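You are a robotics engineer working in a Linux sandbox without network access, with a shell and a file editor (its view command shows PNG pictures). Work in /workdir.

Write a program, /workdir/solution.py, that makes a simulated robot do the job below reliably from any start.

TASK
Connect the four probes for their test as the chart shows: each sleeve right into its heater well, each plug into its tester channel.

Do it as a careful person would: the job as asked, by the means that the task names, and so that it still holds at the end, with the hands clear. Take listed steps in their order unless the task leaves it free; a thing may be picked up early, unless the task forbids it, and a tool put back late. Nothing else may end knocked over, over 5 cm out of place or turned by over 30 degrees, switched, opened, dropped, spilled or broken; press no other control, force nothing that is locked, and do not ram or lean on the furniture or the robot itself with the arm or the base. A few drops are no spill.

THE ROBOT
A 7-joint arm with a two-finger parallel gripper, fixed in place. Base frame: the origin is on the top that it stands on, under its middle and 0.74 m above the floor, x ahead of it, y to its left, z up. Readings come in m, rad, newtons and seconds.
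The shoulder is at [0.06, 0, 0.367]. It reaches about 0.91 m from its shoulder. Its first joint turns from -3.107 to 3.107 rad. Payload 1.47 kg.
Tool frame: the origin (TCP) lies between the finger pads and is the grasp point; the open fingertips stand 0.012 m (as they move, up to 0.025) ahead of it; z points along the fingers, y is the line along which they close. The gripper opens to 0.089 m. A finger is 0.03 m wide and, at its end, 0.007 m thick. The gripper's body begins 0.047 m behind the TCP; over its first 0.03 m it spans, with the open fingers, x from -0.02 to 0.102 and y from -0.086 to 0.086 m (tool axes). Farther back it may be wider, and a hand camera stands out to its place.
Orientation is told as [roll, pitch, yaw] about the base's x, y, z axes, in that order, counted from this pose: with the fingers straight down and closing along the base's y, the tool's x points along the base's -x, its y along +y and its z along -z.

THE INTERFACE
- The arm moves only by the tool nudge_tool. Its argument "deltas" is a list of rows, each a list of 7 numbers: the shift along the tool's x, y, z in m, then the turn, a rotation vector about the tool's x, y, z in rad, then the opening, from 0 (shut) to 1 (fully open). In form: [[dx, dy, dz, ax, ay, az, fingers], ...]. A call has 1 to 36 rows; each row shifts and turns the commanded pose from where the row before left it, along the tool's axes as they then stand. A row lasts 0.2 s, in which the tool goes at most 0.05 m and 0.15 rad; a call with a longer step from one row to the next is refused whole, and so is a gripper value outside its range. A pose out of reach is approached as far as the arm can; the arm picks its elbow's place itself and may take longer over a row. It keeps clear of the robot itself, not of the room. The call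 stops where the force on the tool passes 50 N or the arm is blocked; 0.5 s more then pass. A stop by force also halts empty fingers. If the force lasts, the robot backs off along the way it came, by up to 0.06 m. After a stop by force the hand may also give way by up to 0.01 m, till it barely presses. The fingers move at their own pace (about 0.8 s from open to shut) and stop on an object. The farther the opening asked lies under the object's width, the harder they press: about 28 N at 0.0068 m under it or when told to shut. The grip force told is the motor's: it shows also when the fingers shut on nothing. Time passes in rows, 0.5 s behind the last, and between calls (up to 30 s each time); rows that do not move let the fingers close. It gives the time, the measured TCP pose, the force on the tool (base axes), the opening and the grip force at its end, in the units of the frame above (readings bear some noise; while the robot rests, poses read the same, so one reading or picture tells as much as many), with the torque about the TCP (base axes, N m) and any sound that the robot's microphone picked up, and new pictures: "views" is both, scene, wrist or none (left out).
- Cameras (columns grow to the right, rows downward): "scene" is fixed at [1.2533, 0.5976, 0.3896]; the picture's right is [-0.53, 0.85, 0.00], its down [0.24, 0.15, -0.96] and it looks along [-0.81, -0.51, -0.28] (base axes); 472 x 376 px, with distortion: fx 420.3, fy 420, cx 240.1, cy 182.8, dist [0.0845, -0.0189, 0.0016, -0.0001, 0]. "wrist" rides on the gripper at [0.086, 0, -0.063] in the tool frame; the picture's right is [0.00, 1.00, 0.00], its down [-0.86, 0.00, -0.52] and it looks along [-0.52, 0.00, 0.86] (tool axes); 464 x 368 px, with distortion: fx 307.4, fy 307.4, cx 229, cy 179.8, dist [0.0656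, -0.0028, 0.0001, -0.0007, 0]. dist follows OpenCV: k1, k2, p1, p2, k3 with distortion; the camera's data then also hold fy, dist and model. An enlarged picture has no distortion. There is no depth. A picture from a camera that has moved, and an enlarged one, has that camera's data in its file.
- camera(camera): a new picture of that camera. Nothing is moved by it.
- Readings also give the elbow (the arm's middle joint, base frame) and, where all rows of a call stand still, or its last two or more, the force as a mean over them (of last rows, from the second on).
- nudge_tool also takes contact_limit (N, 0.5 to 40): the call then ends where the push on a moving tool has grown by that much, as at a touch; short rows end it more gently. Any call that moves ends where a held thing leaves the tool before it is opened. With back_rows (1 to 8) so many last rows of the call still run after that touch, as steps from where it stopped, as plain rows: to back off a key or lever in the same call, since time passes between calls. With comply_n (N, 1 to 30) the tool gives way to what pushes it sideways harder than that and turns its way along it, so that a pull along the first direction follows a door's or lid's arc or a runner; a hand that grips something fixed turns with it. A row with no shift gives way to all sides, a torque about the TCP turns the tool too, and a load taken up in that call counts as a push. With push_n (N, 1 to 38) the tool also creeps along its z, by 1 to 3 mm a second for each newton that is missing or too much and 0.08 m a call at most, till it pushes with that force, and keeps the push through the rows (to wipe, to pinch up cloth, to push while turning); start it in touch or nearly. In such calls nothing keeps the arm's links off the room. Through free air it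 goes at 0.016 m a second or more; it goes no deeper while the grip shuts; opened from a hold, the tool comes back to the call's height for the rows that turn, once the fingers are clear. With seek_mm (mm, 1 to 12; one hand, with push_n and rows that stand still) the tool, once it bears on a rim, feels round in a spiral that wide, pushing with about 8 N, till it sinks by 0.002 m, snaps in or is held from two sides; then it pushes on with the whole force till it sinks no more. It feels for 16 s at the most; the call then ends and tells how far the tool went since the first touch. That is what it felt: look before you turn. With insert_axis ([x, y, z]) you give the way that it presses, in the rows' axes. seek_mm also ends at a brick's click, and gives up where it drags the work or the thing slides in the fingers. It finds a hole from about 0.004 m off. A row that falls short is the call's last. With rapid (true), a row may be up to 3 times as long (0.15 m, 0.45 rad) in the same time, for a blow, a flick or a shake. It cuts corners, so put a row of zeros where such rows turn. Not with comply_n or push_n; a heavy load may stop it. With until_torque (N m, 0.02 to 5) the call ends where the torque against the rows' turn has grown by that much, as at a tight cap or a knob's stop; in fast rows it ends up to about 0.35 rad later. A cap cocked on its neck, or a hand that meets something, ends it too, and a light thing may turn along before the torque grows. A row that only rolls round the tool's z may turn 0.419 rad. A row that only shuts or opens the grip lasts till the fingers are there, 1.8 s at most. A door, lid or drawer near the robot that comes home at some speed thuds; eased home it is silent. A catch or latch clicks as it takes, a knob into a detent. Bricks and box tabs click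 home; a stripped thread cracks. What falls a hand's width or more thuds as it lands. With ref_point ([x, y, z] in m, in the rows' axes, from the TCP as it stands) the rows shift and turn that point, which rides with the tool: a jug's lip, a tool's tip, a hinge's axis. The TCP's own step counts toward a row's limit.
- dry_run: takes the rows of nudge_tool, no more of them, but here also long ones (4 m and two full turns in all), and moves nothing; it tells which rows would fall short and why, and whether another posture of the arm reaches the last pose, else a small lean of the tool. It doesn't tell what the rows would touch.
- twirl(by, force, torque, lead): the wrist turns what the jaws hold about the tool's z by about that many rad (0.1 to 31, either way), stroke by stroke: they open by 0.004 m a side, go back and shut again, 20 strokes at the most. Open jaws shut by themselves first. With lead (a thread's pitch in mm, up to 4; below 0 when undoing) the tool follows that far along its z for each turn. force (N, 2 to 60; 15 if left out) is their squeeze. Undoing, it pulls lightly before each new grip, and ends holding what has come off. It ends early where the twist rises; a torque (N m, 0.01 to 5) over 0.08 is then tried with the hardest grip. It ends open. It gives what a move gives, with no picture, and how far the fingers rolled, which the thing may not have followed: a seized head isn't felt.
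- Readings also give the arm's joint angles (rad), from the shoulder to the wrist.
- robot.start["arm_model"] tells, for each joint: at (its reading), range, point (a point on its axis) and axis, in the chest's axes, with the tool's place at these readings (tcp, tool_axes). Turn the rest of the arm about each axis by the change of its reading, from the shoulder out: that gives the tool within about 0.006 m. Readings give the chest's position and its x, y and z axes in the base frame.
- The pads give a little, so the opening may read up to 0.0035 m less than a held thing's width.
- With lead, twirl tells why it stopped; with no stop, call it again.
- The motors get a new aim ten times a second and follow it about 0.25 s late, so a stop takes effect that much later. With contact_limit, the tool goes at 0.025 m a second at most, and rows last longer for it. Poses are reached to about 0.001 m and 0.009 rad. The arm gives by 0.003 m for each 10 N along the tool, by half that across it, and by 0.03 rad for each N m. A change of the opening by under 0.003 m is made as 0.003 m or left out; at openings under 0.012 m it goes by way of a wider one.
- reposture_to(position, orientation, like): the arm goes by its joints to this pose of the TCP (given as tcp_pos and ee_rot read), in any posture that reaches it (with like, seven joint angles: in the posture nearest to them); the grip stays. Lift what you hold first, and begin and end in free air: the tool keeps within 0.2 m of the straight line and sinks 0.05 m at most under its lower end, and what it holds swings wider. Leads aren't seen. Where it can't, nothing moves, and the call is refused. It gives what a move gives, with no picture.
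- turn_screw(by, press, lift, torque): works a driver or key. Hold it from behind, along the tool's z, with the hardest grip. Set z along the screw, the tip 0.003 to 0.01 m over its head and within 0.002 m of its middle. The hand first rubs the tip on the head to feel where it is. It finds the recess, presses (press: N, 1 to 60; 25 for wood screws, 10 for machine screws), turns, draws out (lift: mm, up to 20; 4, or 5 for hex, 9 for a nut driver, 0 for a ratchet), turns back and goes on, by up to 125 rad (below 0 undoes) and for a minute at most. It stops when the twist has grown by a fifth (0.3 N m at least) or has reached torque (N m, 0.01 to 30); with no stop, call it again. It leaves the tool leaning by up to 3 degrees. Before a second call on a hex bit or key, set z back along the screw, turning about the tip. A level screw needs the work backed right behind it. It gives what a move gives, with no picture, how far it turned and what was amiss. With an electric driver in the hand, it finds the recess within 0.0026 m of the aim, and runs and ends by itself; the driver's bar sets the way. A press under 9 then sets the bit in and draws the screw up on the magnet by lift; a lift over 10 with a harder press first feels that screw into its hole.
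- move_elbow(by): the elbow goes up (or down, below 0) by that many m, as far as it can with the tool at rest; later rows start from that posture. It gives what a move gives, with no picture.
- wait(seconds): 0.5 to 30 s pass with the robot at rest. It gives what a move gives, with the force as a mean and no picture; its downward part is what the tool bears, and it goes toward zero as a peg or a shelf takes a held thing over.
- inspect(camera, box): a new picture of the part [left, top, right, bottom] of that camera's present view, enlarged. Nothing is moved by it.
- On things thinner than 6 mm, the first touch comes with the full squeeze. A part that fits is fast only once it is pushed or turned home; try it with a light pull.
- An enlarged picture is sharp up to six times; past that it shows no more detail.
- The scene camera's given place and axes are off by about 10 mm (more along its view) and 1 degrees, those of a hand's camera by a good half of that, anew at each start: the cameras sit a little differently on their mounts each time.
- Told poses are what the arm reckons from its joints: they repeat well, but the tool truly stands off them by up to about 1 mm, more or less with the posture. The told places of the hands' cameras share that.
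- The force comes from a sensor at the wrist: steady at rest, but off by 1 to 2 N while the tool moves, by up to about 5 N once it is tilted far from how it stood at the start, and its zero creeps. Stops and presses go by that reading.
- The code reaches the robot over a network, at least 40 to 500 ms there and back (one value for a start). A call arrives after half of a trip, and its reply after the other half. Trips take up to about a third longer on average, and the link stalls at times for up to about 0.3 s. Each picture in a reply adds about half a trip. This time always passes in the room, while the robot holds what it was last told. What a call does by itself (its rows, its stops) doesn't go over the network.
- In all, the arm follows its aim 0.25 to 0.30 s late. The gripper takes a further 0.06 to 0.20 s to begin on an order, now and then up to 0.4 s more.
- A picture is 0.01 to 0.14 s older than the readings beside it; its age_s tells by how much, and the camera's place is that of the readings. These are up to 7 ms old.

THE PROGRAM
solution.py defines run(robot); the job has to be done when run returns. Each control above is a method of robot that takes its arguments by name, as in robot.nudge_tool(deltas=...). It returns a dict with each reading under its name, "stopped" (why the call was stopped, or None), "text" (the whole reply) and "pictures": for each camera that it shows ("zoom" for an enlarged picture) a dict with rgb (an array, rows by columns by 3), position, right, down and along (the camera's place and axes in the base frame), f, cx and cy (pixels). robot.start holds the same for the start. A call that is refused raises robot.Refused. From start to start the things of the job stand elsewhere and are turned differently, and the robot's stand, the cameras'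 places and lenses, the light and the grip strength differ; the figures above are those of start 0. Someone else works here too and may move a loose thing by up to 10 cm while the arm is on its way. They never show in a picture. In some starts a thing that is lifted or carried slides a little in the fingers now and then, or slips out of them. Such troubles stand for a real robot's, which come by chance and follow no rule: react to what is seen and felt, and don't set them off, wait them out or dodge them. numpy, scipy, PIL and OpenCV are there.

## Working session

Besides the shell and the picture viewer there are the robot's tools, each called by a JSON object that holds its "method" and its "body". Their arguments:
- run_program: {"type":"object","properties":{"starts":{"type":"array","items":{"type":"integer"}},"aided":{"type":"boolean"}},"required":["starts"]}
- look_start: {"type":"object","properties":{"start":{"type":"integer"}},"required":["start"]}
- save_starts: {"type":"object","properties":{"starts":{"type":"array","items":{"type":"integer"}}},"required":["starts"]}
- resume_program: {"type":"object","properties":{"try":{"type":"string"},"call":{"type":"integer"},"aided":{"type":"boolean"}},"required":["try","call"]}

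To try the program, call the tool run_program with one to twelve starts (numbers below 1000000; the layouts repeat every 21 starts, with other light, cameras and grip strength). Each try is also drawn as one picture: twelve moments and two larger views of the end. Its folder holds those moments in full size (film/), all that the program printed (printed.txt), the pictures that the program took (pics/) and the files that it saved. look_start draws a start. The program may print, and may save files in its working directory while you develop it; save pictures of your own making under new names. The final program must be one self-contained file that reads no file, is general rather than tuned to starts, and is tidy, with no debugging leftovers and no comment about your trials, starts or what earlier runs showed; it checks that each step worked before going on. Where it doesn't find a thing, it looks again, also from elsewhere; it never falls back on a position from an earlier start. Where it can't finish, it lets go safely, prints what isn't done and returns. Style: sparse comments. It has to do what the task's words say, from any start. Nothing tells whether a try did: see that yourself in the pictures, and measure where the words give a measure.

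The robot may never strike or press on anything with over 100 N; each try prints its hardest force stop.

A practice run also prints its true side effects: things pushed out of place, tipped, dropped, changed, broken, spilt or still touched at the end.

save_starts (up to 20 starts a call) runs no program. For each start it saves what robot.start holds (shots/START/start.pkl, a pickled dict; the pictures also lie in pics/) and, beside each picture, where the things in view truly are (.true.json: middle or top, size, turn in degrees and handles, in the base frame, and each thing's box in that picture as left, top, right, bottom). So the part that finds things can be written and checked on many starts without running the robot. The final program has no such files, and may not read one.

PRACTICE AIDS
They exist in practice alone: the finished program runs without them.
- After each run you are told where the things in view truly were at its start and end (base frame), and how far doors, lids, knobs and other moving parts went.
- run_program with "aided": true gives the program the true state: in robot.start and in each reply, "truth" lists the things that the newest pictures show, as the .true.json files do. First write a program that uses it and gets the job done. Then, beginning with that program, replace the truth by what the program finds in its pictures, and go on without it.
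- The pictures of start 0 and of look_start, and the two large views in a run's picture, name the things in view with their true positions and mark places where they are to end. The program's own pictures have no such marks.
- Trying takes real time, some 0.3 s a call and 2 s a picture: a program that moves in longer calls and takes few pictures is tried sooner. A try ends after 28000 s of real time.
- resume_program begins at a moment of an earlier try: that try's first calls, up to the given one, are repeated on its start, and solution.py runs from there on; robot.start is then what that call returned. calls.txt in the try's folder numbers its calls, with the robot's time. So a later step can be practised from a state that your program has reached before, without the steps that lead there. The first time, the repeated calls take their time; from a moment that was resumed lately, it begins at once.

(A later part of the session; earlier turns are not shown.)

```bash
cd /workdir; cat runs/012_start3/log.txt | cut -c1-250; grep -v "loose" runs/012_start1/log.txt | cut -c1-190 | head -150
```

```text
rms 0.008953915416010776 10 [ 0.004 -0.008  0.004 -0.001 -0.004 -0.014] [(array([0.451, 0.055, 0.044]), -1.5738), (array([0.671, 0.055, 0.044]), -1.573)]
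END 56.8 15 {}
rms 0.00011444823258089682 10 [ 0.005 -0.003  0.002 -0.    -0.003 -0.004] [(array([0.45 , 0.106, 0.045]), -1.57), (array([0.67 , 0.106, 0.045]), -1.5691)]
chart [0, 1, 2, 3, 2, 0, 3, 1]
chart [0, 1, 2, 3, 2, 0, 3, 1]
== 61s ('green', 'sleeve') {}
  [16]  above ('green', 'sleeve') [0.733 0.141 0.006] -5.345144865717692 0.780626053054272 None False
  [17]  SETBACK no free stretch of its lead is in reach
== 86s ('green', 'sleeve') {('green', 'sleeve'): 1}
  [20]  above ('green', 'sleeve') [0.732 0.141 0.006] -5.287318961283954 0.7918712972610488 None False
  [21]  SETBACK no free stretch of its lead is in reach
== 111s ('yellow', 'sleeve') {('green', 'sleeve'): 2}
  [24]  lead [0.742 0.209 0.007] -15.110877067251838 0.11898077334733491
  landing [0.72  0.197 0.   ] [-15.111   0.   ] room 0.04451450550898028 behind 0.11898077334733491
  down [ 0.204 -0.34   1.2  ] None [-0.5  0.1  0.9]
  gap 0.0035 [-0.43  0.59  1.2 ]
== 159s ('yellow', 'sleeve') {('green', 'sleeve'): 2, ('yellow', 'sleeve'): 0}
  [28]  above ('yellow', 'sleeve') [0.721 0.2   0.006] -9.152264592986969 0.79738752882882 (0.027938074829793404, 0.027, 0.02, 0.0, 0.0) True
  [29]  near [0.721 0.201 0.007] [-9.552 -0.784] 0.6053709870024925 0.9262086
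  down [-1.157 -0.534 -0.51 ] None [ 0.  -0.1 -0.8]
  gap 0.0132 [ 0.16  0.   -0.32]
  [30]  grip True [-0.024  1.081  0.   ] 0.0 0.3844738915756817
  [31]  poise [0.287 0.185 1.318] [2.693 2.924] 0.6297376714055052 0.0132
  [32]  poise [ 0.31  -0.006 -0.14 ] [0.124 0.422] 0.6800955869996463 0.0132
  hole [-0.2 -0.   0.1] 0.2305597
  enter 0 [-0.32  -0.44   2.405] [ 0.5  0.  -1. ] [ 0.003 -0.002  0.007] : the force on the tool changed by as much as was ask
  [33]  enter 1 [ 0.037 -1.164 18.951] [ 0.28  4.94 -1.55] [ 0.026 -0.005 -0.01 ]  it sank and bears again, or is held from two sides; 
  push 22 [  0.113 -12.792   1.703] [ 1.  18.5 -3.1] 0 False 0.0132
  push 28 [ -0.035 -12.23    3.065] [ 3.9 35.  -6.5] 0 False 0.0132
  push 32 [0.18  4.431 1.319] [ 4.9 38.7 -8.8] 1 False 0.0132
== 228s ('yellow', 'plug') {('green', 'sleeve'): 2, ('yellow', 'sleeve'): 0}
  [36]  above ('yellow', 'plug') [0.269 0.288 0.006] 176.44964424529633 0.7901866259363715 (0.03164131243551877, 0.027, 0.02, 0.0, 0.0) False
  landing [0.3   0.256 0.   ] [176.45   0.  ] room 0.034704267620105436 behind 0.02
  down [ 0.113 -0.282 -0.441] None [ 0.4 -0.2 -0.3]
  gap 0.0127 [ 0.46 -0.09 -0.3 ]
== 272s ('yellow', 'plug') {('green', 'sleeve'): 2, ('yellow', 'sleeve'): 0, ('yellow', 'plug'): 0}
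  [40]  above ('yellow', 'plug') [0.298 0.253 0.006] -173.2361550162028 0.7868024337149525 (0.027922890086763033, 0.027, 0.02, 0.0, 0.0) True
  [41]  near [0.298 0.253 0.007] [-172.623   -1.041] 0.6771384097574711 1.0
  down [0.708 1.166 0.49 ] None [-0.4  0.3 -0.2]
  gap 0.0132 [-0.29  0.23 -0.18]
  [42]  grip True [-0.408 -0.907  0.   ] 0.0 0.6380484420026132
  [43]  poise [ 1.599  0.057 -1.021] [ 0.026 -0.263] 0.7850551944417115 0.0132
  hole [-0.1 -0.   0.2] 0.3
  enter 0 [-0.056 -1.106  5.145] [-0.3  3.5 -0.5] [0.008 0.003 0.004] None
  push 22 [-0.181 -2.611  1.107] [-0.9 12.  -1.8] 0 False 0.0132
  push 28 [-0.205  1.988  1.007] [-0.4 16.  -2.4] 1 False 0.0127
== 328s ('red', 'sleeve') {('green', 'sleeve'): 2, ('yellow', 'sleeve'): 0, ('yellow', 'plug'): 0}
  [46]  above ('red', 'sleeve') [0.663 0.265 0.005] -5.590600703814465 0.8129187881045459 (0.027979374325054707, 0.027, 0.02, 0.0, 0.0) True
  [47]  near [0.663 0.265 0.007] [-5.646 -0.615] 0.6958307716379516 1.0
  down [-0.569  0.227 -0.11 ] None [ 0.5  0.1 -0.3]
  gap 0.0132 [ 0.13  0.08 -0.16]
  [48]  grip True [0.098 0.684 0.   ] 0.0 0.4523769802466961
  [49]  poise [-1.239  0.188  2.425] [3.418 3.372] 0.7905624875916447 0.0127
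  SETBACK it sits too deep in the fingers
== 376s ('red', 'sleeve') {('green', 'sleeve'): 2, ('yellow', 'sleeve'): 0, ('yellow', 'plug'): 0, ('red', 'sleeve'): 1}
  [52]  above ('red', 'sleeve') [0.732 0.182 0.005] -81.49217376790097 0.7673509228123245 (0.02791030094255438, 0.027, 0.02, 0.0, 0.0) True
  [53]  near [0.733 0.182 0.007] [-81.059  -0.069] 0.6842383268725648 1.0
  down [ 0.836  0.276 -0.61 ] None [ 0.1 -0.1  0. ]
  gap 0.0132 [-0.04  0.12 -0.26]
  [54]  grip True [-0.84  -0.154  0.   ] 0.0 0.5650827239434038
  [55]  poise [ 1.502  0.133 -0.655] [0.23 0.15] 0.7547604882810593 0.0132
  hole [-0.1 -0.   0.4] 0.21250002
  enter 0 [-0.185 -0.58   3.193] [ 1.1  3.3 -2.3] [ 0.006 -0.004  0.001] None
  [56]  enter 1 [-0.156 -1.197 20.252] [-0.45  4.27 -0.73] [ 0.021 -0.005 -0.005]  it sank and bears again, or is held from two sides; 
  push 22 [ -0.106 -11.68    1.655] [ 4.1 17.2 -3.5] 0 False 0.0127
  push 28 [ -0.185 -11.504   2.896] [ 6.2 30.3 -5.9] 0 False 0.0127
  push 32 [-0.073  6.257  1.861] [ 5.3 29.1 -5.8] 1 False 0.0127
== 441s ('red', 'plug') {('green', 'sleeve'): 2, ('yellow', 'sleeve'): 0, ('yellow', 'plug'): 0, ('red', 'sleeve'): 1}
  [59]  above ('red', 'plug') [0.391 0.319 0.004] 173.31543803191002 0.8130651020857561 (0.02794665128849327, 0.027, 0.02, 0.0, 0.0) True
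  [60]  near [0.391 0.32  0.007] [172.224  -1.004] 0.5790643908312687 1.0
  down [-0.932 -0.383  0.29 ] None [-0.1  0.4 -0.5]
  gap 0.0127 [-0.07  0.39 -0.42]
  [61]  grip True [-0.872 -0.745  0.   ] 0.0 0.6427514509557933
  [62]  poise [ 2.086 -0.022 -1.329] [-0.376  0.008] 0.7771093776329069 0.0132
  hole [-0.3 -0.   0.1] 0.3
  enter 0 [-0.082 -0.737  4.328] [ 0.5  2.9 -1.8] [0.004 0.002 0.001] None
  [63]  enter 1 [-0.053 -1.092 10.482] [ 0.9   7.07 -2.58] [ 0.049 -0.022  0.008]  it sank and bears again, or is held from two sides; 
  push 22 [-0.078 -3.286  1.163] [-0.7 12.  -1.9] 0 False 0.0127
  push 28 [-0.194 -3.241  1.298] [-2.2 24.3 -1. ] 0 False 0.0132
  push 32 [-0.539 -2.852  1.364] [-2.3 35.8 -3.2] 0 False 0.0132
  [64]  SETBACK it would not go into its hole
== 509s ('red', 'plug') {('green', 'sleeve'): 2, ('yellow', 'sleeve'): 0, ('yellow', 'plug'): 0, ('red', 'sleeve'): 1, ('red', 'plug'): 1}
  [67]  above ('red', 'plug') [0.416 0.177 0.006] -131.6642131040921 0.7875183269369863 (0.02791030094255438, 0.02, 0.02, 0.0, 0.0) True
  [68]  near [0.417 0.178 0.007] [-131.51   -13.742] 0.6614508584499135 1.0
  down [ 0.026  0.903 -1.222] None [-0.1  0.4 -0.3]
  gap 0.0127 [-0.07  0.43 -0.45]
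  [69]  grip False [-0.63  -0.533  0.555] -12.395369146798137 0.764626047791868
  [70]  poise [-0.134 -0.096 -0.002] [-0.033 -0.236] 0.7574770301376388 0.0127
  hole [-0.3 -0.  -0.1] 0.3
  enter 0 [-0.173 -0.81   3.425] [-0.6  4.8 -0.9] [0.009 0.002 0.002] None
  [71]  enter 1 [-0.118 -0.65   8.889] [ 0.11  5.98 -0.54] [ 0.034 -0.001  0.013]  it sank and bears again, or is held from two sides; 
  push 22 [-0.186 -4.725  0.683] [-0.3 13.7 -3.5] 0 False 0.0127
  push 28 [-0.113 -0.265  0.758] [-1.6 21.  -2.7] 1 False 0.0127
== 565s ('blue', 'sleeve') {('green', 'sleeve'): 2, ('yellow', 'sleeve'): 0, ('yellow', 'plug'): 0, ('red', 'sleeve'): 1, ('red', 'plug'): 1}
  [74]  lead [0.68  0.351 0.007] -0.887637141845473 0.0879702844781043
  landing [0.66  0.331 0.   ] [-0.888  0.   ] room 0.0703119892840555 behind 0.0879702844781043
  down [0.016 0.371 1.   ] None [ 0.1  0.3 -0.2]
  gap 0.0035 [ 0.3   0.18 -0.49]
== 608s ('blue', 'sleeve') {('green', 'sleeve'): 2, ('yellow', 'sleeve'): 0, ('yellow', 'plug'): 0, ('red', 'sleeve'): 1, ('red', 'plug'): 1, ('blue', 'sleeve'): 0}
  [78]  above ('blue', 'sleeve') [0.66  0.332 0.005] -1.274883853600426 0.8243905165483622 (0.02791030094255438, 0.027, 0.02, 0.0, 0.0) True
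  [79]  near [0.66  0.332 0.007] [-1.179 -3.571] 0.5338182345107406 1.0
  down [-1.339  1.326 -0.21 ] None [-0.1  0.1 -0.4]
  gap 0.0132 [0.38 0.5  0.06]
  [80]  grip False [-0.177  0.879 -1.145] -4.399809186309774 0.5047323238635806
  [81]  poise [0.759 0.172 0.625] [1.539 1.265] 0.5432691032205345 0.0132
  hole [-0.3   -0.001 -0.1  ] 0.3
  enter 0 [-0.161 -0.107  5.804] [ 0.6  0.3 -0.5] [0.002 0.005 0.002] None
  push 22 [ -0.28  -12.336   0.244] [ 2.  16.6 -2.1] 0 False 0.0132
  push 28 [ -0.465 -11.917   1.27 ] [ 6.3 31.8 -5.7] 0 False 0.0127
  push 32 [-0.362  6.92   0.536] [ 3.2 27.9 -4. ] 1 False 0.0132
== 667s ('blue', 'plug') {('green', 'sleeve'): 2, ('yellow', 'sleeve'): 0, ('yellow', 'plug'): 0, ('red', 'sleeve'): 1, ('red', 'plug'): 1, ('blue', 'sleeve'): 0}
  [84]  above ('blue', 'plug') [0.378 0.372 0.006] 160.1341761525455 0.7689803294075517 (0.028020224951454203, 0.027, 0.02, 0.0, 0.0) True
  [85]  near [0.378 0.373 0.007] [159.617  -0.895] 0.6645918077063921 1.0
  down [-0.987 -0.713 -1.21 ] None [ 0.   0.3 -0.3]
  gap 0.0127 [ 0.02  0.4  -0.2 ]
  [86]  grip True [-0.606 -0.572  0.   ] 0.0 0.6400207869523559
  [87]  poise [ 1.362 -0.004 -0.886] [-0.098  0.254] 0.8002408233857757 0.0132
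  hole [-0.3 -0.   0. ] 0.3
  enter 0 [-0.055 -0.666  4.345] [ 1.1  2.5 -1.4] [-0.     0.005  0.   ] None
  [88]  enter 1 [-0.107 -0.601 10.637] [-0.19  5.28 -1.2 ] [0.033 0.004 0.011]  it sank and bears again, or is held from two sides; 
  push 22 [-0.23  -3.064  0.707] [ 0.2 10.3 -2.1] 0 False 0.0127
  push 28 [-0.267 -3.095  0.746] [ 1.  18.9 -4.1] 0 False 0.0127
  push 32 [-0.462 -3.107  0.847] [-0.4 28.6 -3.5] 0 False 0.0127
  [89]  SETBACK it would not go into its hole
== 731s ('blue', 'plug') {('green', 'sleeve'): 2, ('yellow', 'sleeve'): 0, ('yellow', 'plug'): 0, ('red', 'sleeve'): 1, ('red', 'plug'): 1, ('blue', 'sleeve'): 0, ('blue', 'plug'): 1}
  [92]  above ('blue', 'plug') [0.505 0.18  0.006] -99.51542412815182 0.7817791288135321 (0.03151030094255438, 0.027, 0.02, 0.0, 0.0) False
  landing [0.39  0.241 0.   ] [-159.515  -60.   ] room 0.03381286079675373 behind 0.02
  down [-0.196 -0.026 -0.41 ] None [-0.1  0.4  0.4]
  gap 0.0132 [-0.31  0.44  0.12]
== 772s ('blue', 'plug') {('green', 'sleeve'): 2, ('yellow', 'sleeve'): 0, ('yellow', 'plug'): 0, ('red', 'sleeve'): 1, ('red', 'plug'): 1, ('blue', 'sleeve'): 0, ('blue', 'plug'): 2}
  [96]  above ('blue', 'plug') [0.387 0.24  0.006] -157.85416723900948 0.7951108868021126 (0.028023592134010678, 0.027, 0.02, 0.0, 0.0) True
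  landing [0.375 0.271 0.   ] [-187.854  -30.   ] room 0.04475231883314861 behind 0.02
  down [-0.187 -0.905 -0.524] None [ 0.   0.4 -0.4]
  gap 0.0132 [-0.1   0.42 -0.41]
== 812s ('blue', 'plug') {('green', 'sleeve'): 2, ('yellow', 'sleeve'): 0, ('yellow', 'plug'): 0, ('red', 'sleeve'): 1, ('red', 'plug'): 1, ('blue', 'sleeve'): 0, ('blue', 'plug'): 3}
  [100]  above ('blue', 'plug') [0.374 0.269 0.006] -179.86499998194094 0.8190210026683409 (0.02792724338929023, 0.027, 0.02, 0.0, 0.0) True
  [101]  near [0.374 0.27  0.007] [-179.921   -3.184] 0.6473901278573163 1.0
  down [0.659 2.123 0.29 ] None [ 0.2  0.6 -1. ]
  gap 0.0132 [ 0.18  0.68 -0.83]
  [102]  grip False [ 0.073 -0.933 -0.102] -2.7573322475786632 0.7247319677642807
  [103]  poise [1.317 0.087 1.484] [6.049 5.622] 0.7810693466232904 0.0132
  [104]  poise [ 0.357 -0.026 -0.229] [ 0.026 -0.32 ] 0.7357183613912492 0.0132
  hole [-0.2 -0.   0. ] 0.3
  enter 0 [-0.346 -0.683  3.175] [ 0.7  1.3 -1.4] [ 0.006 -0.002 -0.002] : the force on the tool changed by as much as was ask
  [105]  enter 1 [-0.203 -0.644  9.558] [ 0.23  6.33 -1.23] [ 0.048 -0.007  0.011]  it sank and bears again, or is held from two sides; 
  push 22 [-0.206 -4.176  0.687] [ 2.  11.9 -3.5] 0 False 0.0127
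  push 28 [-0.227 -4.165  0.759] [ 0.8 22.7 -2.5] 0 False 0.0127
  push 32 [-0.35  -4.04   0.793] [ 3.1 34.3 -5.5] 0 False 0.0132
  [106]  SETBACK it would not go into its hole
== 880s ('blue', 'plug') {('green', 'sleeve'): 2, ('yellow', 'sleeve'): 0, ('yellow', 'plug'): 0, ('red', 'sleeve'): 1, ('red', 'plug'): 1, ('blue', 'sleeve'): 0, ('blue', 'plug'): 4}
  [109]  above ('blue', 'plug') [0.493 0.177 0.007] -113.18166960388524 0.8121328325157963 (0.03157945326968012, 0.027, 0.02, 0.0, 0.0) False
  landing [0.375 0.226 0.   ] [-188.182  -75.   ] room 0.03185650726332625 behind 0.02
```

```bash
cd /workdir; ls; ls runs; wc -l dev/*.py; cat dev/build.sh; cat dev/p1_core.py
```

```text
dev
pics
runs
shots
solution.py
start0
002_start2
004_start1
005_start1
006_start1
007_start0
007_start1
007_start10
007_start11
007_start2
007_start3
007_start4
007_start5
007_start6
007_start7
007_start8
007_start9
008_start10
008_start11
008_start6
009_start1
010_start1
011_start12
011_start13
011_start14
011_start15
011_start16
011_start17
011_start18
011_start19
011_start20
012_start1
012_start3
   34 dev/base.py
   23 dev/cam.py
    8 dev/dbg.py
   27 dev/dbg2.py
    5 dev/load.py
   14 dev/mont.py
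   75 dev/old_probes.py
  280 dev/p1_core.py
  105 dev/p2_boxes.py
   77 dev/p3_chart.py
  197 dev/p4_probes.py
  547 dev/p5_job.py
   19 dev/setup_quick.py
   16 dev/show.py
   24 dev/t_setup.py
 1451 total
#!/bin/bash
cd /workdir; cat dev/p[0-9]_*.py "$@" > solution.py; python3 -c "import ast;ast.parse(open('solution.py').read())"; wc -l solution.py
"""Connects four probes between a heater block and a tester, as their chart shows."""
import itertools
from collections import Counter, namedtuple

import cv2
import numpy as np
from scipy import ndimage
from scipy.optimize import least_squares
from scipy.spatial import cKDTree
from scipy.spatial.transform import Rotation

deg = np.radians
UP = np.array([0.0, 0.0, 1.0])
FINGERS_DOWN = np.diag([-1.0, 1.0, -1.0])
FULL_GAP, CRUISE = 0.089, 0.16
HOLE_PITCH, HOLE_Z = 0.04, 0.045
COLOURS, KINDS = ("red", "blue", "green", "yellow"), ("sleeve", "plug")
HANDLE_LENGTH, HANDLE_HALF, CHAMFER, RELIEF = 0.030, 0.0065, 0.002, 0.009
METAL_LENGTH = {"sleeve": 0.032, "plug": 0.0137}
METAL_RADIUS = {"sleeve": 0.00375, "plug": 0.0016}
LYING = (0.003, 0.003, 0.001, 0, 0.03, 0.12)
STOPS = 60
FINGERTIP, FINGER_HALF, FINGER_THICK = 0.0255, 0.015, 0.007
LEAN, GRIP_BACK, CARRY, LEAD_LENGTH = deg(5), 0.020, 0.1, 0.39


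class Setback(Exception):
    """A step that did not work."""


def unit(v):
    return v / np.linalg.norm(v)


def wrap(angle):
    return (angle + np.pi) % (2 * np.pi) - np.pi


def level(heading):
    return np.array([np.cos(heading), np.sin(heading), 0.0])


def turn(vector):
    return cv2.Rodrigues(np.asarray(vector, float))[0]


def turn_of(matrix):
    return Rotation.from_matrix(matrix).as_rotvec()


def attitude(heading, lean=0.0, roll=0.0):
    """Tool axes: the camera looks toward heading, the hand leans back by lean and to the right by roll."""
    return turn([0, 0, heading]) @ turn([roll, 0, 0]) @ turn([0, -lean, 0]) @ FINGERS_DOWN


def heading_of(rot):
    return np.arctan2(-rot[0, 1], rot[1, 1])


def at_height(point, z):
    return np.array([point[0], point[1], z])


class Chain:
    """Kinematics of the arm."""

    def __init__(self, start):
        model, chest = start["arm_model"], np.array(start["chest position"])
        self.zero, self.range = np.array(model["at"]), np.array(model["range"])
        self.points, self.axes = np.array(model["point"]) + chest, np.array(model["axis"])
        self.tcp, self.frame = np.array(model["tcp"]) + chest, np.array(model["tool_axes"]).T

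    def forward(self, joints):
        rot, shift, points, axes = np.eye(3), np.zeros(3), [], []
        for point, axis, angle in zip(self.points, self.axes, joints - self.zero):
            points.append(rot @ point + shift)
            axes.append(rot @ axis)
            rot = rot @ turn(axis * angle)
            shift = points[-1] - rot @ point
        tcp, axes = rot @ self.tcp + shift, np.array(axes)
        return tcp, rot @ self.frame, np.vstack([np.cross(axes, tcp - np.array(points)).T, axes.T])

    def bearing(self, pos):
        return np.arctan2(pos[1] - self.points[0, 1], pos[0] - self.points[0, 0])

    def solve(self, pos, rot):
        """Joint angles with the elbow up, or None where the pose is not comfortably reached."""
        bearing = self.bearing(pos)
        joints = np.array([bearing, 0.5, 0.0, 2.0, 0.0, 0.8, wrap(bearing - np.pi - heading_of(rot))])
        free = [0, 1, 3, 4, 5, 6]
        for _ in range(25):
            tcp, frame, jac = self.forward(joints)
            error = np.r_[pos - tcp, cv2.Rodrigues(rot @ frame.T)[0].ravel()]
            if np.abs(error).max() < 5e-4:
                inside = (joints > self.range[:, 0] + 0.06) & (joints < self.range[:, 1] - 0.06)
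                return joints if inside.all() and joints[3] > 0.62 else None
            jac = jac[:, free]
            step = np.linalg.solve(jac.T @ jac + 1e-4 * np.eye(6), jac.T @ error)
            joints[free] += step * min(1.0, 0.5 / np.abs(step).max())
        return None


class Arm:
    """Absolute moves on top of the relative rows."""

    def __init__(self, robot):
        self.robot, self.chain, self.snaps = robot, Chain(robot.start), 0
        self.read(robot.start)
        self.aim, self.aim_rot, self.opening = self.pos, self.rot, self.gap

    def read(self, reply):
        self.reply, self.pos = reply, np.array(reply["tcp_pos"])
        self.rot = Rotation.from_euler("xyz", reply["ee_rot"]).as_matrix() @ FINGERS_DOWN
        self.gap, self.joints = reply["finger_gap"], np.array(reply["joint angles"])
        self.force = np.array(reply.get("mean force", reply["contact_force"]))
        self.stopped = reply["stopped"]
        self.snaps += "snap" in reply["text"]

    def rows(self, pos, rot, step):
        shift, spin = pos - self.aim, turn_of(self.aim_rot.T @ rot)
        count = int(max(1, np.ceil(np.linalg.norm(shift) / step), np.ceil(np.linalg.norm(spin) / 0.13)))
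        fingers = min(1.0, self.opening / FULL_GAP)
        frames = [self.aim_rot @ turn(spin * i / count) for i in range(count)]
        return [[float(v) for v in (*(frame.T @ shift / count), *(spin / count), fingers)] for frame in frames]

    def move(self, pos=None, rot=None, opening=None, step=0.04, rest=0, **options):
        """Goes straight to a pose; tells whether it got there."""
        pos = self.aim if pos is None else np.array(pos, float)
        rot = self.aim_rot if rot is None else rot
        self.opening = self.opening if opening is None else opening
        rows = self.rows(pos, rot, step)
        rows += [[0.0] * 6 + rows[-1][6:]] * rest
        for i in range(0, len(rows), 36):
            self.read(self.robot.nudge_tool(deltas=rows[i:i + 36], **options))
            if self.stopped:
                break
        there = (not self.stopped and "push_n" not in options and np.linalg.norm(self.pos - pos) < 0.004
                 and np.linalg.norm(turn_of(self.rot @ rot.T)) < 0.03)
        self.aim, self.aim_rot = (pos, rot) if there else (self.pos, self.rot)
        return there

    def repose(self, pos, rot):
        """Goes through free air to a pose, in the posture with the elbow up."""
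        joints = self.chain.solve(pos, rot)
        if joints is None:
            return False
        angles = Rotation.from_matrix(rot @ FINGERS_DOWN).as_euler("xyz")
        try:
            self.read(self.robot.reposture_to(position=[float(v) for v in pos], orientation=angles.tolist(),
                                              like=joints.tolist()))
        except self.robot.Refused:
            return False
        self.aim, self.aim_rot = self.pos, self.rot
        return np.linalg.norm(self.pos - pos) < 0.01

    def spin_to(self, pos, rot, joints):
        """The change of heading to that pose on the way that the last joint's range allows."""
        rough = self.chain.bearing(pos) - joints[6] - self.chain.bearing(self.aim) + self.joints[6]
        return rough + wrap(heading_of(rot) - heading_of(self.aim_rot) - rough)

    def sweep(self, pos, rot, **options):
        """Like move, but turns the long way round where it has to."""
        joints = self.chain.solve(pos, rot)
        spin = 0.0 if joints is None else self.spin_to(pos, rot, joints)
        if abs(spin) > 2.5:
            self.move((self.aim + pos) / 2, turn([0, 0, spin / 2]) @ self.aim_rot, **options)
        return self.move(pos, rot, **options)

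    def fly(self, pos, rot, opening=None):
        """Takes the empty hand over the things to a pose; tells whether it got there."""
        joints = self.chain.solve(pos, rot)
        if joints is None:
            return False
        if self.aim[2] < CRUISE - 0.01:
            self.move(at_height(self.aim, CRUISE))
        over = at_height(pos, max(pos[2], CRUISE))
        there = self.sweep(over, rot, opening=opening, step=0.048)
        if not there or np.abs(self.joints - joints)[[0, 2, 6]].max() > 0.4:
            self.repose(over, rot)
        return self.move(pos, rot, rest=1)


class View:
    """A picture with its camera; mount holds the turn and shift by which the told camera is off."""

    def __init__(self, picture, mount):
        self.rgb, self.mount = np.ascontiguousarray(picture["rgb"]), mount
        self.height, self.width = self.rgb.shape[:2]
        self.told_pos = np.array(picture["position"], float)
        u, _, v = np.linalg.svd(np.array([picture["right"], picture["down"], picture["along"]], float))
        self.told_axes = u @ v
        self.focal = np.array([picture["f"], picture.get("fy", picture["f"])])
        self.middle = np.array([picture["cx"], picture["cy"]])
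        self.dist = np.array(picture.get("dist", np.zeros(5)), float)

    @property
    def pose(self):
        return self.pos, self.axes.T

    @property
    def pos(self):
        return self.told_pos + self.mount[3:] @ self.told_axes

    @property
    def axes(self):
        return turn(self.mount[:3]) @ self.told_axes

    def bend(self, xy):
        k1, k2, p1, p2, k3 = self.dist
        x, y = xy[..., 0], xy[..., 1]
        r2 = np.minimum(x * x + y * y, 2.0)
        gain = 1 + r2 * (k1 + r2 * (k2 + r2 * k3))
        return np.stack([x * gain + 2 * p1 * x * y + p2 * (r2 + 2 * x * x),
                         y * gain + p1 * (r2 + 2 * y * y) + 2 * p2 * x * y], -1)

    def project(self, points):
        local = (np.asarray(points) - self.pos) @ self.axes.T
        return self.bend(local[..., :2] / np.maximum(local[..., 2:], 1e-3)) * self.focal + self.middle

    def rays(self, pixels):
        bent = (np.asarray(pixels, float) - self.middle) / self.focal
        xy = bent
        for _ in range(6):
            xy = xy + bent - self.bend(xy)
        return np.concatenate([xy, np.ones_like(xy[..., :1])], -1) @ self.axes

    def on_plane(self, pixels, point, normal=UP):
        rays = self.rays(pixels)
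        return self.pos + rays * (((point - self.pos) @ normal) / (rays @ normal))[..., None]

    def scale(self, point):
        return self.focal[0] / ((point - self.pos) @ self.axes[2])

    def inside(self, pixels, margin=0):
        return ((pixels >= margin) & (pixels <= [self.width - 1 - margin, self.height - 1 - margin])).all(-1)

    def sample(self, points, image=None):
        return lookup(self.rgb if image is None else image, self.project(points))


def lookup(image, pixels):
    grid = np.asarray(pixels, np.float32)
    flat = grid if grid.ndim == 3 else grid.reshape(1, -1, 2)
    values = cv2.remap(image, flat[..., 0], flat[..., 1], cv2.INTER_LINEAR, borderMode=cv2.BORDER_CONSTANT)
    return values.reshape(grid.shape[:-1] + image.shape[2:])


class Eye:
    """The wrist camera."""

    def __init__(self, robot, arm):
        self.robot, self.arm, self.mount = robot, arm, np.zeros(6)
        self.plain = View(robot.start["pictures"]["wrist"], self.mount)
        self.offset = arm.rot.T @ (self.plain.told_pos - arm.pos)
        self.tilt = self.plain.told_axes @ arm.rot

    def foresee(self, pos, rot):
        """The camera as it would stand with the tool at that pose."""
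        self.plain.told_pos, self.plain.told_axes = pos + rot @ self.offset, self.tilt @ rot.T
        return self.plain

    def tool_for(self, rot, target, distance, row=0.0):
        """Tool position that shows target at that distance, row radians below the picture's middle."""
        axes = self.tilt @ rot.T
        return target - distance * (np.cos(row) * axes[2] + np.sin(row) * axes[1]) - rot @ self.offset

    def look(self, points=None, margin=10):
        """A picture, enlarged around the points if there are any."""
        if points is None:
            return View(self.robot.camera(camera="wrist")["pictures"]["wrist"], self.mount)
        plain = self.foresee(self.arm.pos, self.arm.rot)
        pixels, size = plain.project(points).reshape(-1, 2), np.array([plain.width, plain.height])
        low, high = pixels.min(0) - margin, pixels.max(0) + margin
        span = size * np.clip(((high - low) / size).max(), 1 / 6, 1)
        if span[0] > 0.85 * size[0]:
            return self.look()
        corner = np.clip((low + high - span) / 2, 0, size - span)
        box = [int(round(v)) for v in (*corner, *(corner + span))]
        return View(self.robot.inspect(camera="wrist", box=box)["pictures"]["zoom"], self.mount)
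```

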